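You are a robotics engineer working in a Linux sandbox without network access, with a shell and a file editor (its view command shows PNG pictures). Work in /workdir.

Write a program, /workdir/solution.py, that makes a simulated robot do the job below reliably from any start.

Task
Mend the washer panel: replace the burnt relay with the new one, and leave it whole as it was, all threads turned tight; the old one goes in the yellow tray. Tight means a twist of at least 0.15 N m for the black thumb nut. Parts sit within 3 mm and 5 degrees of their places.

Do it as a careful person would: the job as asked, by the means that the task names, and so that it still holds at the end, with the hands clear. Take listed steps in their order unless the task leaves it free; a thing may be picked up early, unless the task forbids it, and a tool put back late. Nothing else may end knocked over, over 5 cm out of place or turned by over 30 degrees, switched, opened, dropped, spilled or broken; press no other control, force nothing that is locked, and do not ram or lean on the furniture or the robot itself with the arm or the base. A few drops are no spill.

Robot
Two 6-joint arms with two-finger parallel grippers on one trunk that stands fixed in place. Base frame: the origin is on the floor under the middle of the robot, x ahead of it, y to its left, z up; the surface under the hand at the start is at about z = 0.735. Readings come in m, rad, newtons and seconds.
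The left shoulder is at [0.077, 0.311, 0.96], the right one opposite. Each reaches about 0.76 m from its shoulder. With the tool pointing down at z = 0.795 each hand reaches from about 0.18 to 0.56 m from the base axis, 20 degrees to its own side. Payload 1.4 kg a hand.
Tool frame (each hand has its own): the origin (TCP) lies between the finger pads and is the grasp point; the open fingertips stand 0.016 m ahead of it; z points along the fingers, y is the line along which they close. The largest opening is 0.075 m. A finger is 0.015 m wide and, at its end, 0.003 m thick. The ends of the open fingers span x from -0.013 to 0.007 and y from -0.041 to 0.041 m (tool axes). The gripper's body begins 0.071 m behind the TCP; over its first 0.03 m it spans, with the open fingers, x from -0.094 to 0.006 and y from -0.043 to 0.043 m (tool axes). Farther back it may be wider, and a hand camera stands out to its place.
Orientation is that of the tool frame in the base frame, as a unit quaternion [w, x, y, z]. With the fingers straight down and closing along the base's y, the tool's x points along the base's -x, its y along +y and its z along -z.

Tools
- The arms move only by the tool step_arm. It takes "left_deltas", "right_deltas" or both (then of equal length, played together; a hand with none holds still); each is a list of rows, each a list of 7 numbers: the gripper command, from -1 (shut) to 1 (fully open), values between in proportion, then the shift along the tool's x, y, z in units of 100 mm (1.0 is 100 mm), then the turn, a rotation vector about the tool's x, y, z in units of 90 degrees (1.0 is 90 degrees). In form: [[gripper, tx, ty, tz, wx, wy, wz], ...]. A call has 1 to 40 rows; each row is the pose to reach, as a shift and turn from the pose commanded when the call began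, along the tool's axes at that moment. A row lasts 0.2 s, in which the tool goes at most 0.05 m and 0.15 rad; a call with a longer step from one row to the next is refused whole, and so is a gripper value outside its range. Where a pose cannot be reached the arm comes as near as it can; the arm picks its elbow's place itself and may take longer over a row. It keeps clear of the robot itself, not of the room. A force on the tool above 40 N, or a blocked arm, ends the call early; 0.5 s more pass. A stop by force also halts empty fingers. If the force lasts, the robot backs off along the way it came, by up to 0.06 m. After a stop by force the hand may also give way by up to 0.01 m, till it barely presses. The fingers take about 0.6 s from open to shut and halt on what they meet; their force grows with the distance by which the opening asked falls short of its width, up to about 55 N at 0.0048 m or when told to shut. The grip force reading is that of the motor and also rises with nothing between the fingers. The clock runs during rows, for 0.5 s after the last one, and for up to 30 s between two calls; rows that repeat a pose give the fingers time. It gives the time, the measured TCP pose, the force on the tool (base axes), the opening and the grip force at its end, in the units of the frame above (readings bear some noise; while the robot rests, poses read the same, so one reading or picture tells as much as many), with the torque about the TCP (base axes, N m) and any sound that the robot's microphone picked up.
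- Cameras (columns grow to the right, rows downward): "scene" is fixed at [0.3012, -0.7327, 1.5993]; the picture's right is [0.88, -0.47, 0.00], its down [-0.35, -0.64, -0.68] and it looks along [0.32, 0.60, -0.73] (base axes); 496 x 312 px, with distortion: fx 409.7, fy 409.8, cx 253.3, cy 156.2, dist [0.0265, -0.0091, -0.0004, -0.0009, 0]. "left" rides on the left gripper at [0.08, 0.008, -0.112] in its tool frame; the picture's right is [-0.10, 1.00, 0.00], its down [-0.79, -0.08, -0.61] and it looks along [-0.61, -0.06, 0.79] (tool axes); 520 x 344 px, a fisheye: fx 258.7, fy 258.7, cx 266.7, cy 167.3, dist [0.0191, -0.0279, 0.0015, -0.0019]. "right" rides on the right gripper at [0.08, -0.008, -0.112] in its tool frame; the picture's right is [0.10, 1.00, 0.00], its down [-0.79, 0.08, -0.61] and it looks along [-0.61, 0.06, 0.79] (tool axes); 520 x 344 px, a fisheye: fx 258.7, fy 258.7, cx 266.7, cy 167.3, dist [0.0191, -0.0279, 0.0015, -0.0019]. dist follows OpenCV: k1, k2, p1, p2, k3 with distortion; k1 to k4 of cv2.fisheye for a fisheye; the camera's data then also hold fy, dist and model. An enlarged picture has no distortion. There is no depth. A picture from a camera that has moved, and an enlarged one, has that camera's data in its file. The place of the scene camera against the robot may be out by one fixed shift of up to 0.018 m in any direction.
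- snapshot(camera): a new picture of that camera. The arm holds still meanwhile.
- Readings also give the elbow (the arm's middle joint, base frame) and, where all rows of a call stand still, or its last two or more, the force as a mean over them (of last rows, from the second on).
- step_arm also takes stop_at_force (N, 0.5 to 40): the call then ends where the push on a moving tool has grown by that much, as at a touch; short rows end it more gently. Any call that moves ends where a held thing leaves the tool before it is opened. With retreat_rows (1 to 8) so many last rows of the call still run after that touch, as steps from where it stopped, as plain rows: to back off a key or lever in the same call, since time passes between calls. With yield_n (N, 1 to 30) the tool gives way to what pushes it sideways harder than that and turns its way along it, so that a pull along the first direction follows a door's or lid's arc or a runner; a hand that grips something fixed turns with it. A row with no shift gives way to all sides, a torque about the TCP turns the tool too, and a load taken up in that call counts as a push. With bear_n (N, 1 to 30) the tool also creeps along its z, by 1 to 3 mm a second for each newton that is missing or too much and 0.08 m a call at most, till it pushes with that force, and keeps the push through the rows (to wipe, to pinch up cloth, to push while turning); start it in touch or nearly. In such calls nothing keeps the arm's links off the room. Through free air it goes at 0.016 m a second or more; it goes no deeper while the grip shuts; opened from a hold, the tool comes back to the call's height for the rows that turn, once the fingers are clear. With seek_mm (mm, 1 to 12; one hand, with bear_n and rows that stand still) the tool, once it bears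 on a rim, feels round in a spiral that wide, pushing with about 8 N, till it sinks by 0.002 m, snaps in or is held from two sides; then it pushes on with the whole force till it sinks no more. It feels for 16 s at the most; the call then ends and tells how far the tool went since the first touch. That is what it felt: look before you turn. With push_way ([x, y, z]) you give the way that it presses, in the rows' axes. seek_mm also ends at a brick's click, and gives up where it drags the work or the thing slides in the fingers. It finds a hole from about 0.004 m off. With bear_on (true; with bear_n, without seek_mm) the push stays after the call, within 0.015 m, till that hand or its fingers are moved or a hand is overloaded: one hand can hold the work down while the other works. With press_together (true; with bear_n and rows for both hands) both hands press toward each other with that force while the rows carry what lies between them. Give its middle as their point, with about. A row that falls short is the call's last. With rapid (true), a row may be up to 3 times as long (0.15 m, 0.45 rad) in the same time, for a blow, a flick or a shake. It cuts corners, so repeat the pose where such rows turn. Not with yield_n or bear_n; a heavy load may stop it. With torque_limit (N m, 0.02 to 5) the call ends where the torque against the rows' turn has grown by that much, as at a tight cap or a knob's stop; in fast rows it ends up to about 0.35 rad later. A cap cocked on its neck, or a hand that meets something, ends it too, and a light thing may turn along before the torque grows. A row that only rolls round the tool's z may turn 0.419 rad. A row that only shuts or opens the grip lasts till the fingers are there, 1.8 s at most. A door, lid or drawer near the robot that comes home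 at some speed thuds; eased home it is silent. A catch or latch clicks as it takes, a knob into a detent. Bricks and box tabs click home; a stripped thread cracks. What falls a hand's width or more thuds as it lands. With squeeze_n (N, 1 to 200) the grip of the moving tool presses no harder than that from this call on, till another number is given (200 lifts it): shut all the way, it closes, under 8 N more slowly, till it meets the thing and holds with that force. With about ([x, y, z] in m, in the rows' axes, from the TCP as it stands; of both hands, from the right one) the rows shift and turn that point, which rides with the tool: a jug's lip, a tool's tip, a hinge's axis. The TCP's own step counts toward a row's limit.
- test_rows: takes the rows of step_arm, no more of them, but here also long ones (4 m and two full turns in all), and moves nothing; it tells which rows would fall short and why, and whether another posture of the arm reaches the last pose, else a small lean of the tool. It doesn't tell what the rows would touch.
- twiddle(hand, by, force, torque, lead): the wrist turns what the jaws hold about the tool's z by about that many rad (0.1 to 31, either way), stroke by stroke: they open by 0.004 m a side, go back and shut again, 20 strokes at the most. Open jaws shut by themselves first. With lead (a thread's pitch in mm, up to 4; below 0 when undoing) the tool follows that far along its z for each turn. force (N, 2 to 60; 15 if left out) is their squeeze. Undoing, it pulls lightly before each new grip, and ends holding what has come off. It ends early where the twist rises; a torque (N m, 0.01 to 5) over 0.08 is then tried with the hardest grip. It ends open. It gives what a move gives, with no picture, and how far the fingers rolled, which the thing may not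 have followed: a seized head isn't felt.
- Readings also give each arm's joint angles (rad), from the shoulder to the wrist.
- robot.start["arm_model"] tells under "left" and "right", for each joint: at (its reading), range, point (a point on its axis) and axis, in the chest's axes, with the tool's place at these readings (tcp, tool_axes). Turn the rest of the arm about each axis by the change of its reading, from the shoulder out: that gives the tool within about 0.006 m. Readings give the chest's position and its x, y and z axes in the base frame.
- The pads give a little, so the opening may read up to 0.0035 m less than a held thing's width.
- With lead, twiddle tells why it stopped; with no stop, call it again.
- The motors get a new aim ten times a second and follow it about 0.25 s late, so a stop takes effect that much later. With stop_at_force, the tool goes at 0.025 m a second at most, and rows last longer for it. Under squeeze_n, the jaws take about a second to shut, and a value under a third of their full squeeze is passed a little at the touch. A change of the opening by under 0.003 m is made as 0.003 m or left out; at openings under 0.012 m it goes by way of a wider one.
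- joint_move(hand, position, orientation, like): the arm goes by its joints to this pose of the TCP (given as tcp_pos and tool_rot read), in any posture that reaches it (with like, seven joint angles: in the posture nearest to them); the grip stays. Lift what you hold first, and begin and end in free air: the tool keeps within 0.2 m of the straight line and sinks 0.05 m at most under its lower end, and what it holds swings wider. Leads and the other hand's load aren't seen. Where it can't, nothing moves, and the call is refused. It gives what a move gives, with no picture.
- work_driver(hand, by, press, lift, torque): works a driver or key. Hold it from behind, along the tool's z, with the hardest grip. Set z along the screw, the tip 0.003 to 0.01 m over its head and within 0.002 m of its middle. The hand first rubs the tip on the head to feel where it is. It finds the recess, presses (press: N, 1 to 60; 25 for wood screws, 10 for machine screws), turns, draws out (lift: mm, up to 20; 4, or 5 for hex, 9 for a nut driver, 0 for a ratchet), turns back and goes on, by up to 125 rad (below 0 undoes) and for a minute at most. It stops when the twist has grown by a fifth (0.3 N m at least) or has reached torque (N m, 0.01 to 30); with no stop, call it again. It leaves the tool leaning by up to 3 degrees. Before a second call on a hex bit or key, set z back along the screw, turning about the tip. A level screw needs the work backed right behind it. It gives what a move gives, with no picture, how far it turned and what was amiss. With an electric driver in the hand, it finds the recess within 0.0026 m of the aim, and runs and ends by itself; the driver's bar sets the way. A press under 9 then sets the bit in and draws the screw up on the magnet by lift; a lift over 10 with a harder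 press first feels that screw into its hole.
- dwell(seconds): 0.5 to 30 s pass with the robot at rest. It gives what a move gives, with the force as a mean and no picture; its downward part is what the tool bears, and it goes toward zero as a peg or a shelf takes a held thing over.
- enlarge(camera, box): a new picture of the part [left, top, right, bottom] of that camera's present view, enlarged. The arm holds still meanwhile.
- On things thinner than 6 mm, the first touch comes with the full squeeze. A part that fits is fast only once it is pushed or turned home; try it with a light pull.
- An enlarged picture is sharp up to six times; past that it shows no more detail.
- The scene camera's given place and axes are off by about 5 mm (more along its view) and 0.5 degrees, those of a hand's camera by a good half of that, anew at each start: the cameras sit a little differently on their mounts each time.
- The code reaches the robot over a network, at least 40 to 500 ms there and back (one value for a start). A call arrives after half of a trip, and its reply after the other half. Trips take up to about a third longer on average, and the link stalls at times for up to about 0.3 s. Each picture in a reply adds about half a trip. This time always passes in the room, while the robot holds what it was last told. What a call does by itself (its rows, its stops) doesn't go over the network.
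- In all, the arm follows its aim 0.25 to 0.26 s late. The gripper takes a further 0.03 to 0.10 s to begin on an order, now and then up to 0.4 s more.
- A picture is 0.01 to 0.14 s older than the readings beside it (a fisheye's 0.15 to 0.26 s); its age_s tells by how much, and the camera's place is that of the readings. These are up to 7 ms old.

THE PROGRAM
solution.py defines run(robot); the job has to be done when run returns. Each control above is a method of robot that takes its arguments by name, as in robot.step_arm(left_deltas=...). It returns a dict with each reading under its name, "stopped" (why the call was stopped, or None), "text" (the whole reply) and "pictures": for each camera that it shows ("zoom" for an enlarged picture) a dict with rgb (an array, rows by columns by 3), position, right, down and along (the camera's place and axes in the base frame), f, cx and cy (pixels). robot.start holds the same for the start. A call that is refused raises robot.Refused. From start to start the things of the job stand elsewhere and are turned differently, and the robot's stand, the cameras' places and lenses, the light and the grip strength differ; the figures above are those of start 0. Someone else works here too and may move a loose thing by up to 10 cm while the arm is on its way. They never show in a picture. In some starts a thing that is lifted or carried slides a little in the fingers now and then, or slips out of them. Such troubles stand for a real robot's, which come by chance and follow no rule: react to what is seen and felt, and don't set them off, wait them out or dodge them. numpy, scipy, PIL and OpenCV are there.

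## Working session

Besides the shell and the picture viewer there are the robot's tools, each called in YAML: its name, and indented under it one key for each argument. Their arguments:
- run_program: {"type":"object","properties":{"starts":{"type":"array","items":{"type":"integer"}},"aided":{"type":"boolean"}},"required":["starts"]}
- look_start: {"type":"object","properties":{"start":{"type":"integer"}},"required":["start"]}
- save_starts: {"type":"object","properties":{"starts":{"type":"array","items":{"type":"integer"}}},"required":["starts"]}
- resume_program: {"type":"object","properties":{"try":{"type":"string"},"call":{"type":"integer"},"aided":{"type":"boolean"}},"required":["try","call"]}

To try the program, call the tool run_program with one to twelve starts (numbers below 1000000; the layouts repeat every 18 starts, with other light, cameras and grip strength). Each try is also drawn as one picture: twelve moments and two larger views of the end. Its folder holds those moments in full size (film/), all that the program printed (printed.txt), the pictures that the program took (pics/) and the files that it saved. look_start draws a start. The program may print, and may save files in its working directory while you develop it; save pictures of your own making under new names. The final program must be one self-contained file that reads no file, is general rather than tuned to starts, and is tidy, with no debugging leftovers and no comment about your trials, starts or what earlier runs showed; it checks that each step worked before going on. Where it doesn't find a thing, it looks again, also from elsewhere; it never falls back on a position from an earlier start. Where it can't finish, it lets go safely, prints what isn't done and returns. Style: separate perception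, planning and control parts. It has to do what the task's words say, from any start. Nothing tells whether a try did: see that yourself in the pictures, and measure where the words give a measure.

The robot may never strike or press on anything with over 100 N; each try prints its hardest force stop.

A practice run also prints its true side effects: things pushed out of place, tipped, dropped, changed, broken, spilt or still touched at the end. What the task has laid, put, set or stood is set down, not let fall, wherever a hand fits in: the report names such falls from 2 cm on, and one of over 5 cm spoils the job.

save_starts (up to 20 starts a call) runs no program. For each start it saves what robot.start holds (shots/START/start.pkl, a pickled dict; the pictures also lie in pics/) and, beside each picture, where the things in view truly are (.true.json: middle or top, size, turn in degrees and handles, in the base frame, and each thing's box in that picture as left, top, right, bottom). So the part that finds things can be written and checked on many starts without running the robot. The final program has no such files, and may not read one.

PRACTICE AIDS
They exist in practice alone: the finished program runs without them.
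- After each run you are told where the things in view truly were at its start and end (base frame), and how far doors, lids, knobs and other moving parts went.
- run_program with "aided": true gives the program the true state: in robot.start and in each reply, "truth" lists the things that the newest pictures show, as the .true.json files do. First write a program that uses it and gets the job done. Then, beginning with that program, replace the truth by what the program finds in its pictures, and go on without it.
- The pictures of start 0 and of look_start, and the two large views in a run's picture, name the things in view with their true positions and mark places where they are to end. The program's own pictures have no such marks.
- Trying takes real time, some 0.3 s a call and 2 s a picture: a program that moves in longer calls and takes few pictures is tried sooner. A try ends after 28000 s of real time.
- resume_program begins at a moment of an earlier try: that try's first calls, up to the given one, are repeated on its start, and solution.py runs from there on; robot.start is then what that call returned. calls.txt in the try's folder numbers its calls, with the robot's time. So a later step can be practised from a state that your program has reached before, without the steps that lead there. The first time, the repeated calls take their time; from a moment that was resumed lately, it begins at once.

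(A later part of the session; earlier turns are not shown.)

View /tmp/m1.png

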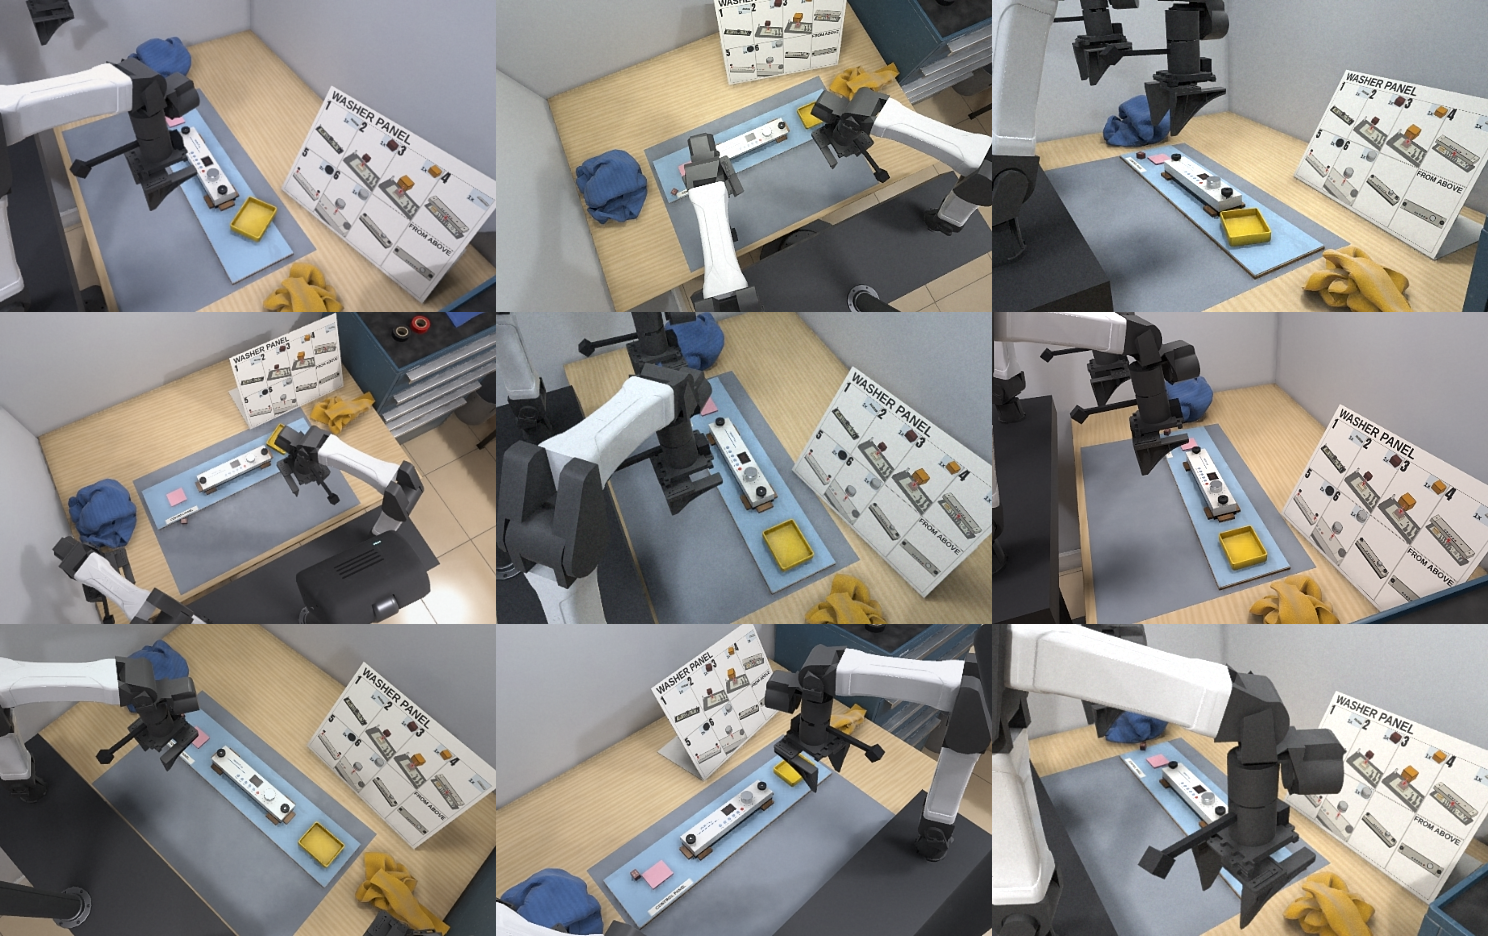

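View /tmp/m2.png

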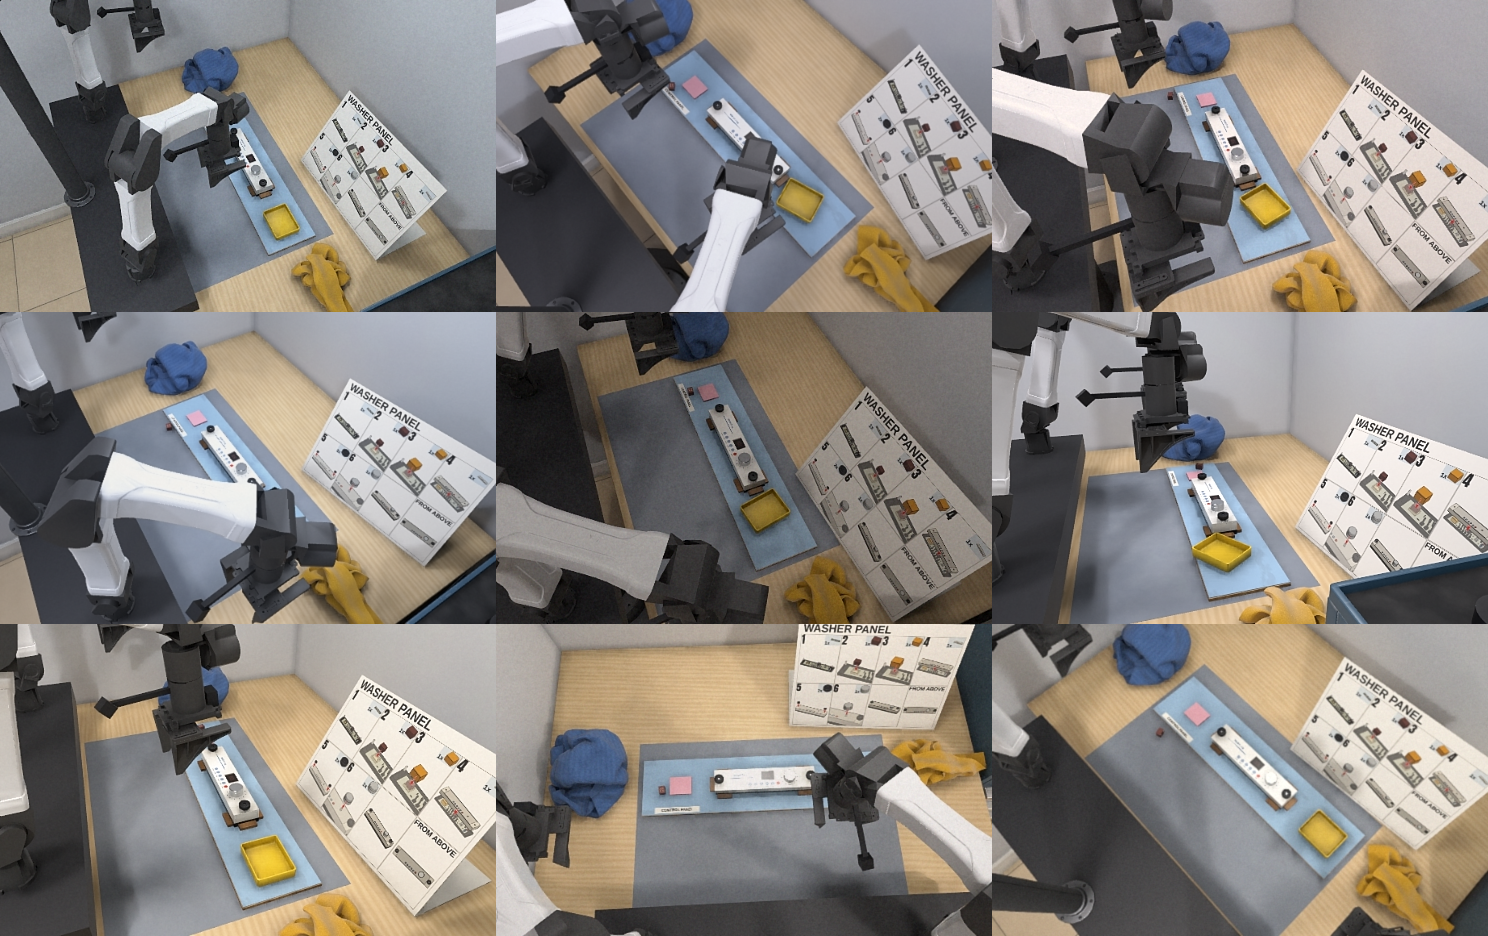

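```bash
cd /workdir; cat > solution.py <<'E'
import numpy as np
from PIL import Image
def run(robot):
    n=0
    for box in ([300,60,496,270],[310,70,400,150],[380,90,470,170],[310,130,400,210],[370,150,460,230],[410,110,496,200],[400,180,490,260],[150,110,260,230],[190,160,270,220],[150,120,230,180]):
        r=robot.enlarge(camera='scene',box=box)
        p=r['pictures']['zoom']
        print({k:(v.shape if k=='rgb' else v) for k,v in p.items()})
        n+=1
    print(r['text'])
    print(r.keys())
E
```

```text
(no output)
```

run_program:
  starts: [2]
  aided: true

```text
start 2: the program ran to its end; ended at 2 s after 10 calls; force stops 0; side effects: none; picture: runs/002_start2/film.png
truly, at the start (base frame, m): white fascia middle [0.48, -0.065, 0.768], turned -90.0 degrees; new relay middle [0.441, 0.206, 0.752], turned 112.0 degrees; black thumb nut middle [0.48, 0.057, 0.787], turned -90.0 degrees; black thumb nut middle [0.48, -0.187, 0.787], turned -90.0 degrees; programme knob middle [0.48, -0.131, 0.789], turned -90.0 degrees; scrap top [0.464, -0.276, 0.748], turned 70.0 degrees; yellow tray middle [0.464, -0.276, 0.755], turned 70.0 degrees; control panel housing middle [0.48, -0.065, 0.768], turned -90.0 degrees; panel kit board middle [0.48, -0.065, 0.743], turned -90.0 degrees; blue t-shirt middle [0.526, 0.417, 0.781], its own corners (two of the hem, then the upper outer ends) [[0.569, 0.515, 0.737], [0.55, 0.483, 0.736], [0.486, 0.514, 0.766], [0.5, 0.513, 0.739]], the middle of its top edge [0.505, 0.358, 0.814], 12% lying open; yellow towel middle [0.509, -0.537, 0.759], its own corners [[0.527, -0.453, 0.738], [0.583, -0.543, 0.74], [0.541, -0.687, 0.748], [0.532, -0.472, 0.775]], 24% lying open
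truly, at the end (base frame, m): white fascia middle [0.48, -0.065, 0.768], turned -90.0 degrees; new relay middle [0.441, 0.206, 0.752], turned 112.0 degrees; black thumb nut middle [0.48, 0.057, 0.787], turned -90.0 degrees; black thumb nut middle [0.48, -0.187, 0.787], turned -90.0 degrees; programme knob middle [0.48, -0.131, 0.789], turned -90.0 degrees; scrap top [0.464, -0.276, 0.748], turned 70.0 degrees; yellow tray middle [0.464, -0.276, 0.755], turned 70.0 degrees; control panel housing middle [0.48, -0.065, 0.768], turned -90.0 degrees; panel kit board middle [0.48, -0.065, 0.743], turned -90.0 degrees; blue t-shirt middle [0.526, 0.417, 0.781], its own corners (two of the hem, then the upper outer ends) [[0.569, 0.515, 0.737], [0.55, 0.483, 0.736], [0.486, 0.514, 0.766], [0.5, 0.513, 0.739]], the middle of its top edge [0.505, 0.358, 0.814], 12% lying open; yellow towel middle [0.509, -0.537, 0.759], its own corners [[0.527, -0.453, 0.738], [0.583, -0.543, 0.74], [0.541, -0.687, 0.748], [0.532, -0.472, 0.775]], 24% lying open
 496, 3)}
{'position': array([ 0.0557, -0.8601,  1.1832]), 'right': array([ 0.8246, -0.5658,  0.    ]), 'down': array([-0.205 , -0.2988, -0.932 ]), 'along': array([ 0.5273,  0.7685, -0.3624]), 'f': 1624.8, 'cx': -148.3, 'cy': 335.7, 'age_s': 0.094, 'rgb': (312, 496, 3)}
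{'position': array([ 0.0557, -0.8601,  1.1832]), 'right': array([ 0.8246, -0.5658,  0.    ]), 'down': array([-0.205 , -0.2988, -0.932 ]), 'along': array([ 0.5273,  0.7685, -0.3624]), 'f': 1626.4, 'cx': -420.2, 'cy': 257.8, 'age_s': 0.082, 'rgb': (312, 496, 3)}
{'position': array([ 0.0557, -0.8601,  1.1832]), 'right': array([ 0.8246, -0.5658,  0.    ]), 'down': array([-0.205 , -0.2988, -0.932 ]), 'along': array([ 0.5273,  0.7685, -0.3624]), 'f': 1621.5, 'cx': -147.6, 'cy': 102.0, 'age_s': 0.102, 'rgb': (312, 496, 3)}
{'position': array([ 0.0557, -0.8601,  1.1832]), 'right': array([ 0.8246, -0.5658,  0.    ]), 'down': array([-0.205 , -0.2988, -0.932 ]), 'along': array([ 0.5273,  0.7685, -0.3624]), 'f': 1624.8, 'cx': -380.9, 'cy': 24.1, 'age_s': 0.079, 'rgb': (312, 496, 3)}
{'position': array([ 0.0557, -0.8601,  1.1832]), 'right': array([ 0.8246, -0.5658,  0.    ]), 'down': array([-0.205 , -0.2988, -0.932 ]), 'along': array([ 0.5273,  0.7685, -0.3624]), 'f': 1447.0, 'cx': -376.0, 'cy': 159.7, 'age_s': 0.1, 'rgb': (312, 496, 3)}
{'position': array([ 0.0557, -0.8601,  1.1832]), 'right': array([ 0.8246, -0.5658,  0.    ]), 'down': array([-0.205 , -0.2988, -0.932 ]), 'along': array([ 0.5273,  0.7685, -0.3624]), 'f': 1628.1, 'cx': -485.1, 'cy': -92.9, 'age_s': 0.074, 'rgb': (312, 496, 3)}
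{'position': array([ 0.0557, -0.8601,  1.1832]), 'right': array([ 0.8246, -0.5658,  0.    ]), 'down': array([-0.205 , -0.2988, -0.932 ]), 'along': array([ 0.5273,  0.7685, -0.3624]), 'f': 1082.1, 'cx': 373.2, 'cy': 119.8, 'age_s': 0.081, 'rgb': (312, 496, 3)}
{'position': array([ 0.0557, -0.8601,  1.1832]), 'right': array([ 0.8246, -0.5658,  0.    ]), 'down': array([-0.205 , -0.2988, -0.932 ]), 'along': array([ 0.5273,  0.7685, -0.3624]), 'f': 2162.7, 'cx': 368.8, 'cy': -19.7, 'age_s': 0.102, 'rgb': (312, 496, 3)}
{'position': array([ 0.0557, -0.8601,  1.1832]), 'right': array([ 0.8246, -0.5658,  0.    ]), 'down': array([-0.205 , -0.2988, -0.932 ]), 'along': array([ 0.5273,  0.7685, -0.3624]), 'f': 2162.7, 'cx': 576.2, 'cy': 187.9, 'age_s': 0.076, 'rgb': (312, 496, 3)}
5.20 times; it has an f, cx and cy of its own
dict_keys(['stopped', 'text', '5.20 times; it has an f, cx and cy of its own', 'truth', 'pictures'])
```

```bash
cd /workdir; ls -R runs/002_start2 | head -60; cat runs/002_start2/calls.txt; cat > /tmp/mont.py <<'E'
import sys,cv2,numpy as np
def mont(files,out,cols=3,scale=1.0):
    ims=[cv2.imread(f) for f in files]
    h=max(i.shape[0] for i in ims); w=max(i.shape[1] for i in ims)
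    res=[]
    for f,i in zip(files,ims):
        c=np.zeros((h,w,3),np.uint8); c[:i.shape[0],:i.shape[1]]=i
        c=cv2.resize(c,None,fx=scale,fy=scale,interpolation=cv2.INTER_CUBIC if scale>1 else cv2.INTER_AREA)
        cv2.putText(c,f.split('/')[-1][:-4],(3,14),0,0.45,(0,255,0),1)
        res.append(c)
    while len(res)%cols: res.append(np.zeros_like(res[0]))
    cv2.imwrite(out,np.vstack([np.hstack(res[i:i+cols]) for i in range(0,len(res),cols)]))
if __name__=='__main__':
    mont(sys.argv[4:],sys.argv[1],int(sys.argv[2]),float(sys.argv[3]))
E
mkdir -p tools; cp /tmp/mont.py tools/; python3 tools/mont.py /tmp/m.png 3 1.0 runs/002_start2/pics/*zoom*.png
```

```text
runs/002_start2:
calls.txt
film
film.png
pics
printed.txt
solution.py

runs/002_start2/film:
00_0s.png
01_0s.png
02_0s.png
03_0s.png
04_0s.png
05_0s.png
06_2s.png
07_2s.png
08_2s.png
09_2s.png
10_2s.png
11_2s.png

runs/002_start2/pics:
000_left.json
000_left.png
000_right.json
000_right.png
000_scene.json
000_scene.png
001_zoom.json
001_zoom.png
002_zoom.json
002_zoom.png
003_zoom.json
003_zoom.png
004_zoom.json
004_zoom.png
005_zoom.json
005_zoom.png
006_zoom.json
006_zoom.png
007_zoom.json
007_zoom.png
008_zoom.json
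008_zoom.png
009_zoom.json
009_zoom.png
010_zoom.json
010_zoom.png
1 0.1 s enlarge
2 0.4 s enlarge
3 0.6 s enlarge
4 0.8 s enlarge
5 1.0 s enlarge
6 1.2 s enlarge
7 1.5 s enlarge
8 1.7 s enlarge
9 1.9 s enlarge
10 2.2 s enlarge
```

View /tmp/m.png

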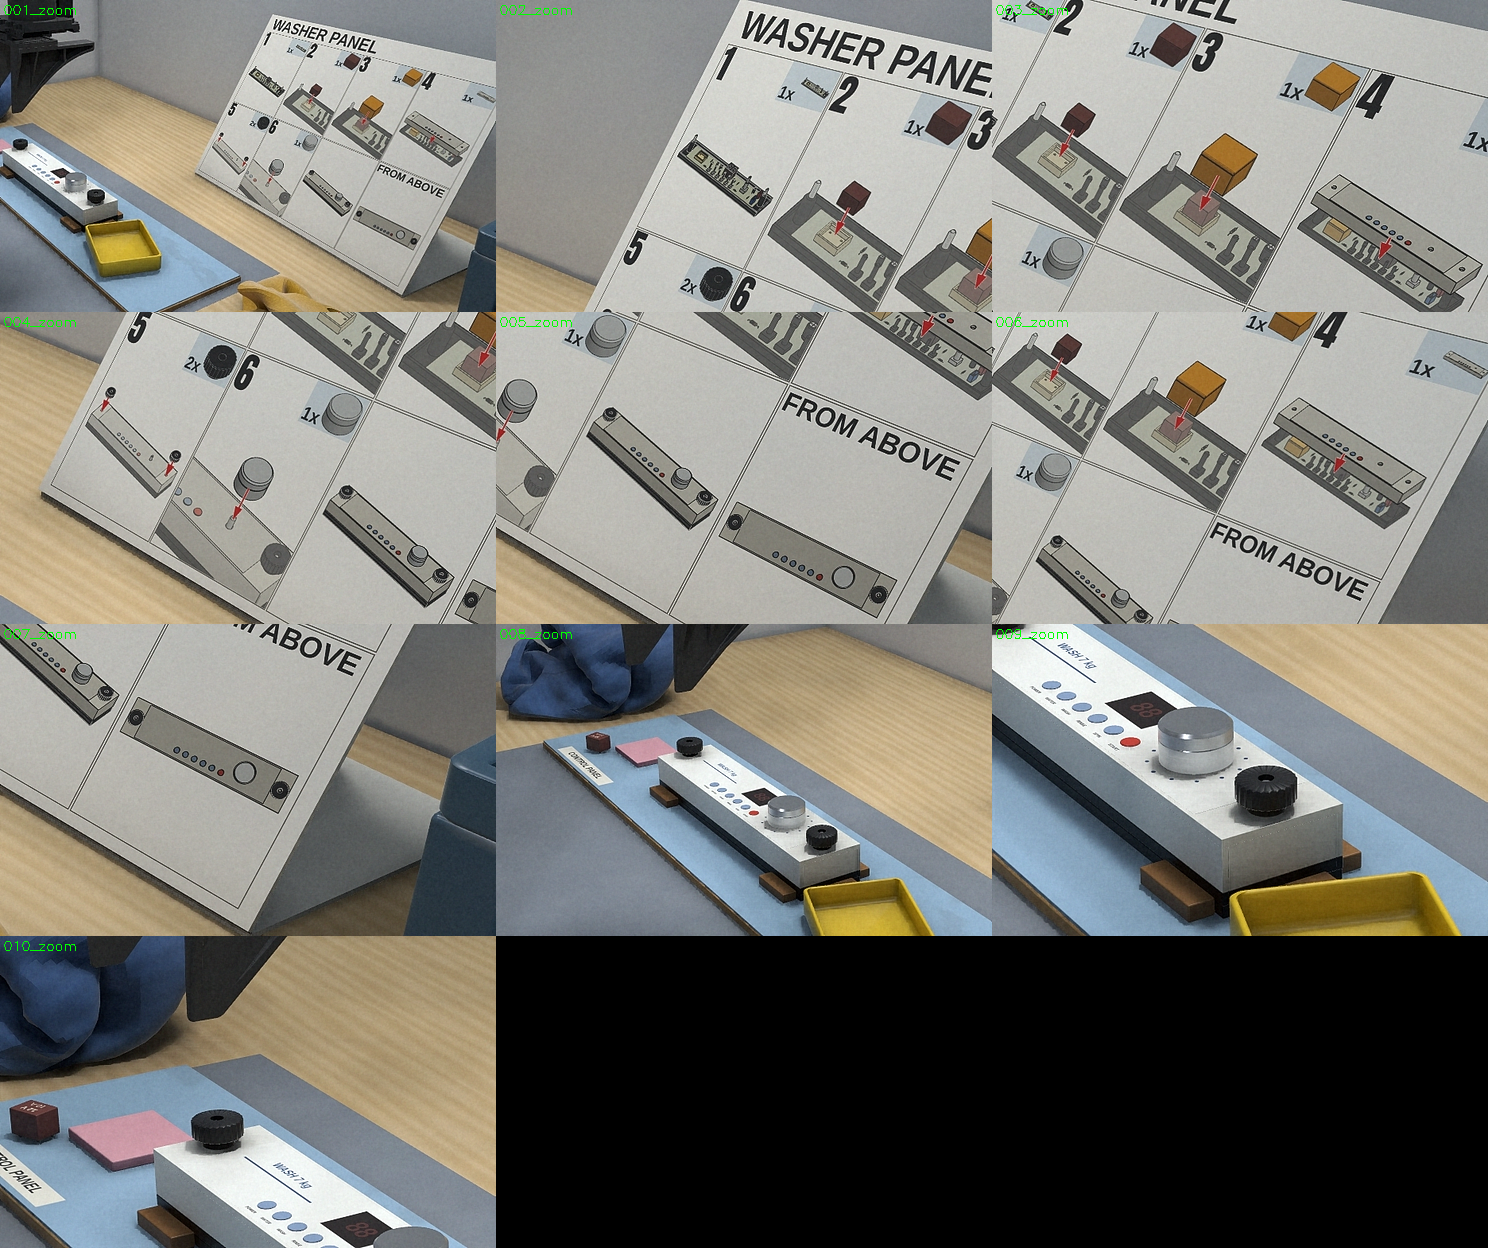

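```bash
cd /workdir; python3 tools/mont.py /tmp/m.png 2 1.8 runs/002_start2/pics/00{2,3,4,9}_zoom.png; python3 tools/mont.py /tmp/m2.png 3 1.0 shots/{0,1,2,3,4,5}/pics/000_{right,left}.png
```

```text
(no output)
```

View /tmp/m.png

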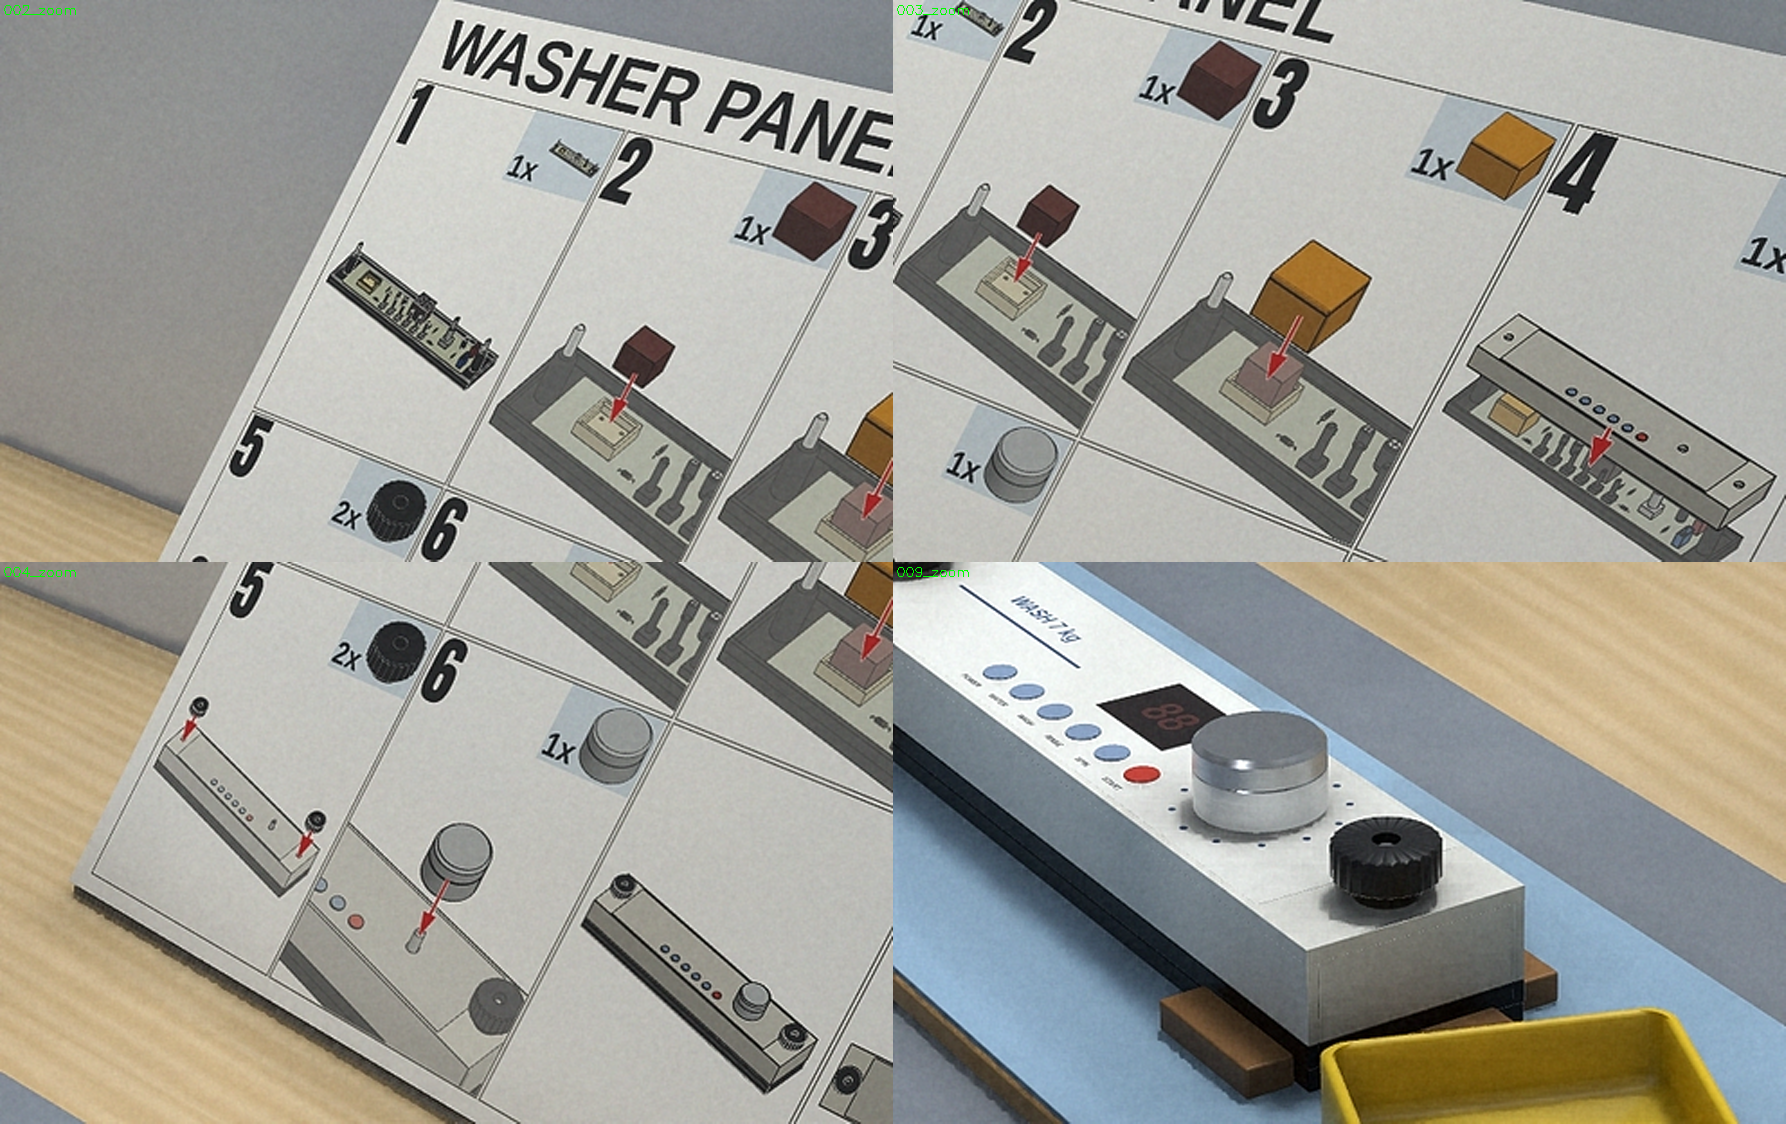

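View /tmp/m2.png

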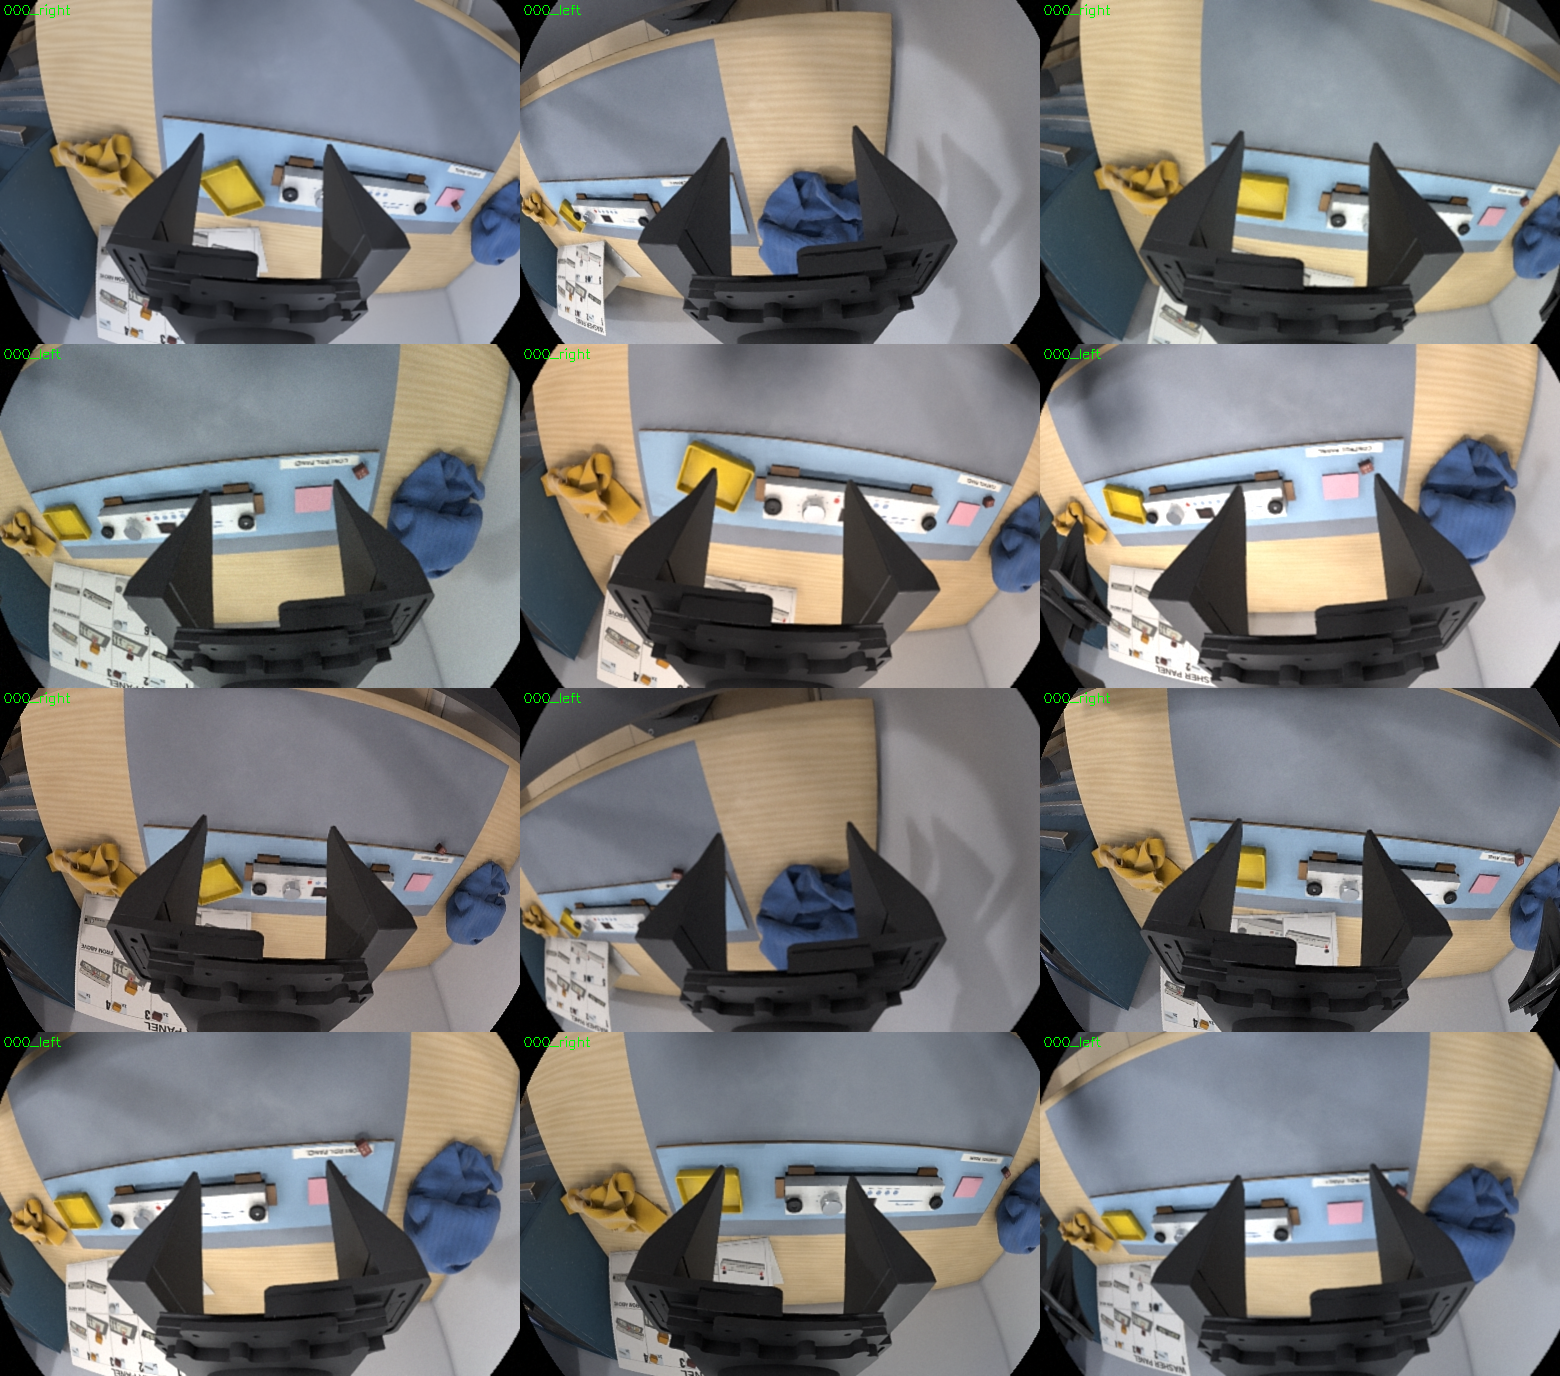

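```bash
cd /workdir; cat > /tmp/k.py <<'E'
import pickle,numpy as np
from scipy.spatial.transform import Rotation as Rot
np.set_printoptions(precision=4,suppress=True,linewidth=150)
for s in (0,1,2,7):
  d=pickle.load(open(f'shots/{s}/start.pkl','rb'))
  for h in ('left','right'):
    m=d['arm_model'][h]
    at=np.array(m['at']);P=np.array(m['point']);A=np.array(m['axis'])
    # bring to the zero configuration
    R=np.eye(3);t=np.zeros(3);pts=[];axs=[]
    q0=np.array([0,0,0,np.pi/2,np.pi/2,np.pi/2,0])
    for i in range(7):
        if i==2: continue
        p=R@P[i]+t;a=R@A[i];pts.append(p);axs.append(a)
        Ri=Rot.from_rotvec(a/np.linalg.norm(a)*(q0[i]-at[i])).as_matrix()
        R=Ri@R;t=Ri@(t-p)+p
    print(s,h);print(np.hstack([pts,axs]));print(R@np.array(m['tcp'])+t);print((R@np.array(m['tool_axes']).T))
E
python3 /tmp/k.py | head -70
cat > solution.py <<'E'
import numpy as np,time
def run(robot):
    print([a for a in dir(robot) if not a.startswith('_')])
    t=time.time()
    r=robot.step_arm(right_deltas=[[1,0,0,0.1,0,0,0],[1,0,0,0.2,0,0,0]])
    print(time.time()-t,r.keys(),type(r['pictures']),list(r['pictures'].keys()));print(r['text'])
    for i in range(3):
        t=time.time()
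        r=robot.step_arm(right_deltas=[[1,0,0,0.0,0,0,0]]*3)
        print(time.time()-t,list(r['pictures'].keys()))
    print(r['text'])
    t=time.time()
    r=robot.dwell(seconds=0.5)
    print(time.time()-t,r.keys());print(r['text'])
    t=time.time()
    r=robot.snapshot(camera='right')
    print(time.time()-t,r.keys());print(r['text'])
    t=time.time()
    r=robot.enlarge(camera='right',box=[200,100,330,186])
    print(time.time()-t,r.keys());print(r['text']); print({k:v for k,v in r['pictures']['zoom'].items() if k!='rgb'},r['pictures']['zoom']['rgb'].shape)
    t=time.time()
    r=robot.enlarge(camera='right',box=[20,20,150,106])
    print(time.time()-t,r.keys());print(r['text']); print({k:v for k,v in r['pictures']['zoom'].items() if k!='rgb'},r['pictures']['zoom']['rgb'].shape)
    r=robot.enlarge(camera='right',box=[100,50,420,262])
    print({k:v for k,v in r['pictures']['zoom'].items() if k!='rgb'},r['pictures']['zoom']['rgb'].shape)
    r=robot.test_rows(right_deltas=[[1,-1.5,0,1,0,0,0],[1,-2,0,1,0,0,0],[1,-2.5,0,1,0,0,0]])
    print(r)
E
```

```text
0 left
[[ 0.06    0.3    -0.0409  0.      0.     -1.    ]
 [ 0.08    0.2999  0.      0.      1.      0.    ]
 [ 0.08    0.3     0.264   0.      1.     -0.    ]
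 [ 0.325   0.3     0.324   0.      1.     -0.    ]
 [ 0.3645  0.3     0.25    1.     -0.     -0.    ]
 [ 0.3249  0.3     0.2147 -0.     -0.      1.    ]]
[0.2809 0.3    0.0837]
[[-1. -0.  0.]
 [ 0.  1.  0.]
 [ 0.  0. -1.]]
0 right
[[ 0.06   -0.3    -0.0409  0.      0.      1.    ]
 [ 0.08   -0.3     0.      0.0001  1.      0.    ]
 [ 0.08   -0.3     0.2641  0.0001  1.     -0.    ]
 [ 0.325  -0.3     0.324   0.0001  1.     -0.    ]
 [ 0.3645 -0.3     0.25   -1.      0.0001  0.    ]
 [ 0.325  -0.3     0.2147 -0.0001  0.0001 -1.    ]]
[ 0.281  -0.3     0.0837]
[[-1.      0.0001 -0.0001]
 [ 0.0001  1.      0.0001]
 [-0.      0.0001 -1.    ]]
1 left
[[ 0.06    0.3    -0.0409  0.      0.     -1.    ]
 [ 0.08    0.3     0.      0.      1.      0.    ]
 [ 0.08    0.2999  0.264   0.      1.     -0.    ]
 [ 0.3251  0.3     0.324   0.      1.     -0.    ]
 [ 0.3645  0.3     0.25    1.      0.0001  0.0001]
 [ 0.3251  0.3     0.2147 -0.0001  0.      1.    ]]
[0.281  0.3    0.0838]
[[-1.      0.      0.0001]
 [-0.      1.     -0.    ]
 [-0.0001 -0.0001 -1.    ]]
1 right
[[ 0.06   -0.3    -0.0409  0.      0.      1.    ]
 [ 0.08   -0.2999  0.      0.      1.      0.    ]
 [ 0.08   -0.3     0.2639  0.      1.     -0.    ]
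 [ 0.325  -0.3     0.324   0.      1.      0.    ]
 [ 0.3645 -0.3     0.25   -1.      0.      0.0001]
 [ 0.325  -0.3     0.2147 -0.0002  0.     -1.    ]]
[ 0.2809 -0.2999  0.0837]
[[-1.     -0.     -0.0002]
 [-0.      1.      0.    ]
 [ 0.0002  0.     -1.    ]]
2 left
[[ 0.06    0.3    -0.0409  0.      0.     -1.    ]
 [ 0.08    0.2999 -0.      0.      1.      0.    ]
 [ 0.0799  0.3     0.264   0.      1.     -0.    ]
 [ 0.3249  0.3     0.324   0.      1.     -0.    ]
 [ 0.3645  0.3     0.25    1.     -0.      0.0002]
 [ 0.325   0.3     0.2147 -0.0002  0.      1.    ]]
[0.281  0.3    0.0837]
[[-1.     -0.0001  0.0002]
 [-0.0001  1.     -0.    ]
 [-0.0002 -0.0001 -1.    ]]
2 right
[[ 0.06   -0.3    -0.0409  0.      0.      1.    ]
 [ 0.08   -0.3     0.     -0.0001  1.      0.    ]
 [ 0.0799 -0.3     0.264  -0.0001  1.      0.    ]
 [ 0.3249 -0.2999  0.324  -0.0001  1.      0.    ]
 [ 0.3645 -0.2999  0.25   -1.     -0.0001  0.    ]
 [ 0.325  -0.3     0.2147  0.      0.0001 -1.    ]]
[ 0.281  -0.3     0.0837]
[[-1.      0.      0.    ]
 [ 0.      1.      0.0001]
 [-0.      0.0001 -1.    ]]
7 left
[[ 0.06    0.3    -0.0409  0.      0.     -1.    ]
 [ 0.08    0.3    -0.     -0.0001  1.      0.    ]
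 [ 0.08    0.3     0.264  -0.0001  1.     -0.    ]
```

run_program:
  starts: [2]

```text
start 2: the program ran to its end; ended at 7 s after 10 calls; force stops 0; side effects: none; picture: runs/003_start2/film.png
truly, at the start (base frame, m): white fascia middle [0.48, -0.065, 0.768], turned -90.0 degrees; new relay middle [0.441, 0.206, 0.752], turned 112.0 degrees; black thumb nut middle [0.48, 0.057, 0.787], turned -90.0 degrees; black thumb nut middle [0.48, -0.187, 0.787], turned -90.0 degrees; programme knob middle [0.48, -0.131, 0.789], turned -90.0 degrees; scrap top [0.464, -0.276, 0.748], turned 70.0 degrees; yellow tray middle [0.464, -0.276, 0.755], turned 70.0 degrees; control panel housing middle [0.48, -0.065, 0.768], turned -90.0 degrees; panel kit board middle [0.48, -0.065, 0.743], turned -90.0 degrees; blue t-shirt middle [0.526, 0.417, 0.781], its own corners (two of the hem, then the upper outer ends) [[0.569, 0.515, 0.737], [0.55, 0.483, 0.736], [0.486, 0.514, 0.766], [0.5, 0.513, 0.739]], the middle of its top edge [0.505, 0.358, 0.814], 12% lying open; yellow towel middle [0.509, -0.537, 0.759], its own corners [[0.527, -0.453, 0.738], [0.583, -0.543, 0.74], [0.541, -0.687, 0.748], [0.532, -0.472, 0.775]], 24% lying open
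truly, at the end (base frame, m): white fascia middle [0.48, -0.065, 0.768], turned -90.0 degrees; new relay middle [0.441, 0.206, 0.752], turned 112.0 degrees; black thumb nut middle [0.48, 0.057, 0.787], turned -90.0 degrees; black thumb nut middle [0.48, -0.187, 0.787], turned -90.0 degrees; programme knob middle [0.48, -0.131, 0.789], turned -90.0 degrees; scrap top [0.464, -0.276, 0.748], turned 70.0 degrees; yellow tray middle [0.464, -0.276, 0.755], turned 70.0 degrees; control panel housing middle [0.48, -0.065, 0.768], turned -90.0 degrees; panel kit board middle [0.48, -0.065, 0.743], turned -90.0 degrees; blue t-shirt middle [0.526, 0.417, 0.781], its own corners (two of the hem, then the upper outer ends) [[0.569, 0.515, 0.737], [0.55, 0.483, 0.736], [0.486, 0.514, 0.766], [0.5, 0.513, 0.739]], the middle of its top edge [0.505, 0.358, 0.814], 12% lying open; yellow towel middle [0.509, -0.537, 0.759], its own corners [[0.527, -0.453, 0.738], [0.583, -0.543, 0.74], [0.541, -0.687, 0.748], [0.532, -0.472, 0.775]], 24% lying open
position', 'chest axes', 'pictures'])
time_s: 6.0
left_tcp_pos: [0.3093, 0.1346, 1.0008]
left_tool_rot: [0.005, 0.002, 1.0, 0.004]
left_ft_force: [-0.3, 0.3, 0.2]
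left_mean force: [-0.04, 0.02, -0.2]
left_torque: [0.01, -0.01, 0.0]
left_opening: 0.075
left_finger_force: 0.0
left_joint angles: [0.52, 0.248, 0.0, 1.463, 1.428, 1.583, 0.518]
left_elbow: [0.1329, 0.2581, 1.2159]
right_tcp_pos: [0.3499, -0.1823, 0.9457]
right_tool_rot: [0.005, -0.003, 1.0, 0.007]
right_ft_force: [2.2, 0.6, 3.1]
right_mean force: [2.01, 0.67, 2.3]
right_torque: [-0.01, 0.09, -0.01]
right_opening: 0.075
right_finger_force: 0.0
right_joint angles: [0.335, 0.307, 0.0, 1.604, 1.216, 1.56, 0.326]
right_elbow: [0.1541, -0.267, 1.212]
chest position: [-0.0002, 0.0001, 0.9601]
chest axes: [[1.0, 0.0, 0.0], [0.0, 1.0, 0.0], [0.0, 0.0, 1.0]]
0.6481149196624756 dict_keys(['stopped', 'text', 'taken', 'pictures'])
taken
0.5524446964263916 dict_keys(['stopped', 'text', '3.83 times; it has an f, cx and cy of its own', 'pictures'])
3.83 times; it has an f, cx and cy of its own
{'position': array([ 0.269 , -0.1925,  1.0562]), 'right': array([-0.1039,  0.9945,  0.0135]), 'down': array([0.7803, 0.0731, 0.6212]), 'along': array([ 0.6168,  0.0752, -0.7835]), 'f': 991.4, 'cx': 267.1, 'cy': 357.9, 'age_s': 0.195} (520, 520, 3)
0.5442445278167725 dict_keys(['stopped', 'text', '1.07 times; it has an f, cx and cy of its own', 'pictures'])
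1.07 times; it has an f, cx and cy of its own
{'position': array([ 0.269 , -0.1925,  1.0562]), 'right': array([-0.1039,  0.9945,  0.0135]), 'down': array([0.7803, 0.0731, 0.6212]), 'along': array([ 0.6167,  0.0751, -0.7836]), 'f': 275.8, 'cx': 591.2, 'cy': 591.2, 'age_s': 0.202} (520, 520, 3)
{'position': array([ 0.269 , -0.1925,  1.0562]), 'right': array([-0.1039,  0.9945,  0.0135]), 'down': array([0.7804, 0.0731, 0.6211]), 'along': array([ 0.6166,  0.0751, -0.7836]), 'f': 335.0, 'cx': 274.6, 'cy': 281.0, 'age_s': 0.196} (520, 520, 3)
{'stopped': None, 'text': 'right hand would fall short: row 2, 3 (row 2: joint 4 at its end (1 is at the shoulder); short by 0.023 m and 0.0 rad; no clear posture reaches the last pose from here; it does with the tool turned by [0.367, -0.367, 0.0] rad about the base axes)', 'right hand would fall short': 'row 2, 3 (row 2: joint 4 at its end (1 is at the shoulder); short by 0.023 m and 0.0 rad; no clear posture reaches the last pose from here; it does with the tool turned by [0.367, -0.367, 0.0] rad about the base axes)', 'pictures': {}}
```

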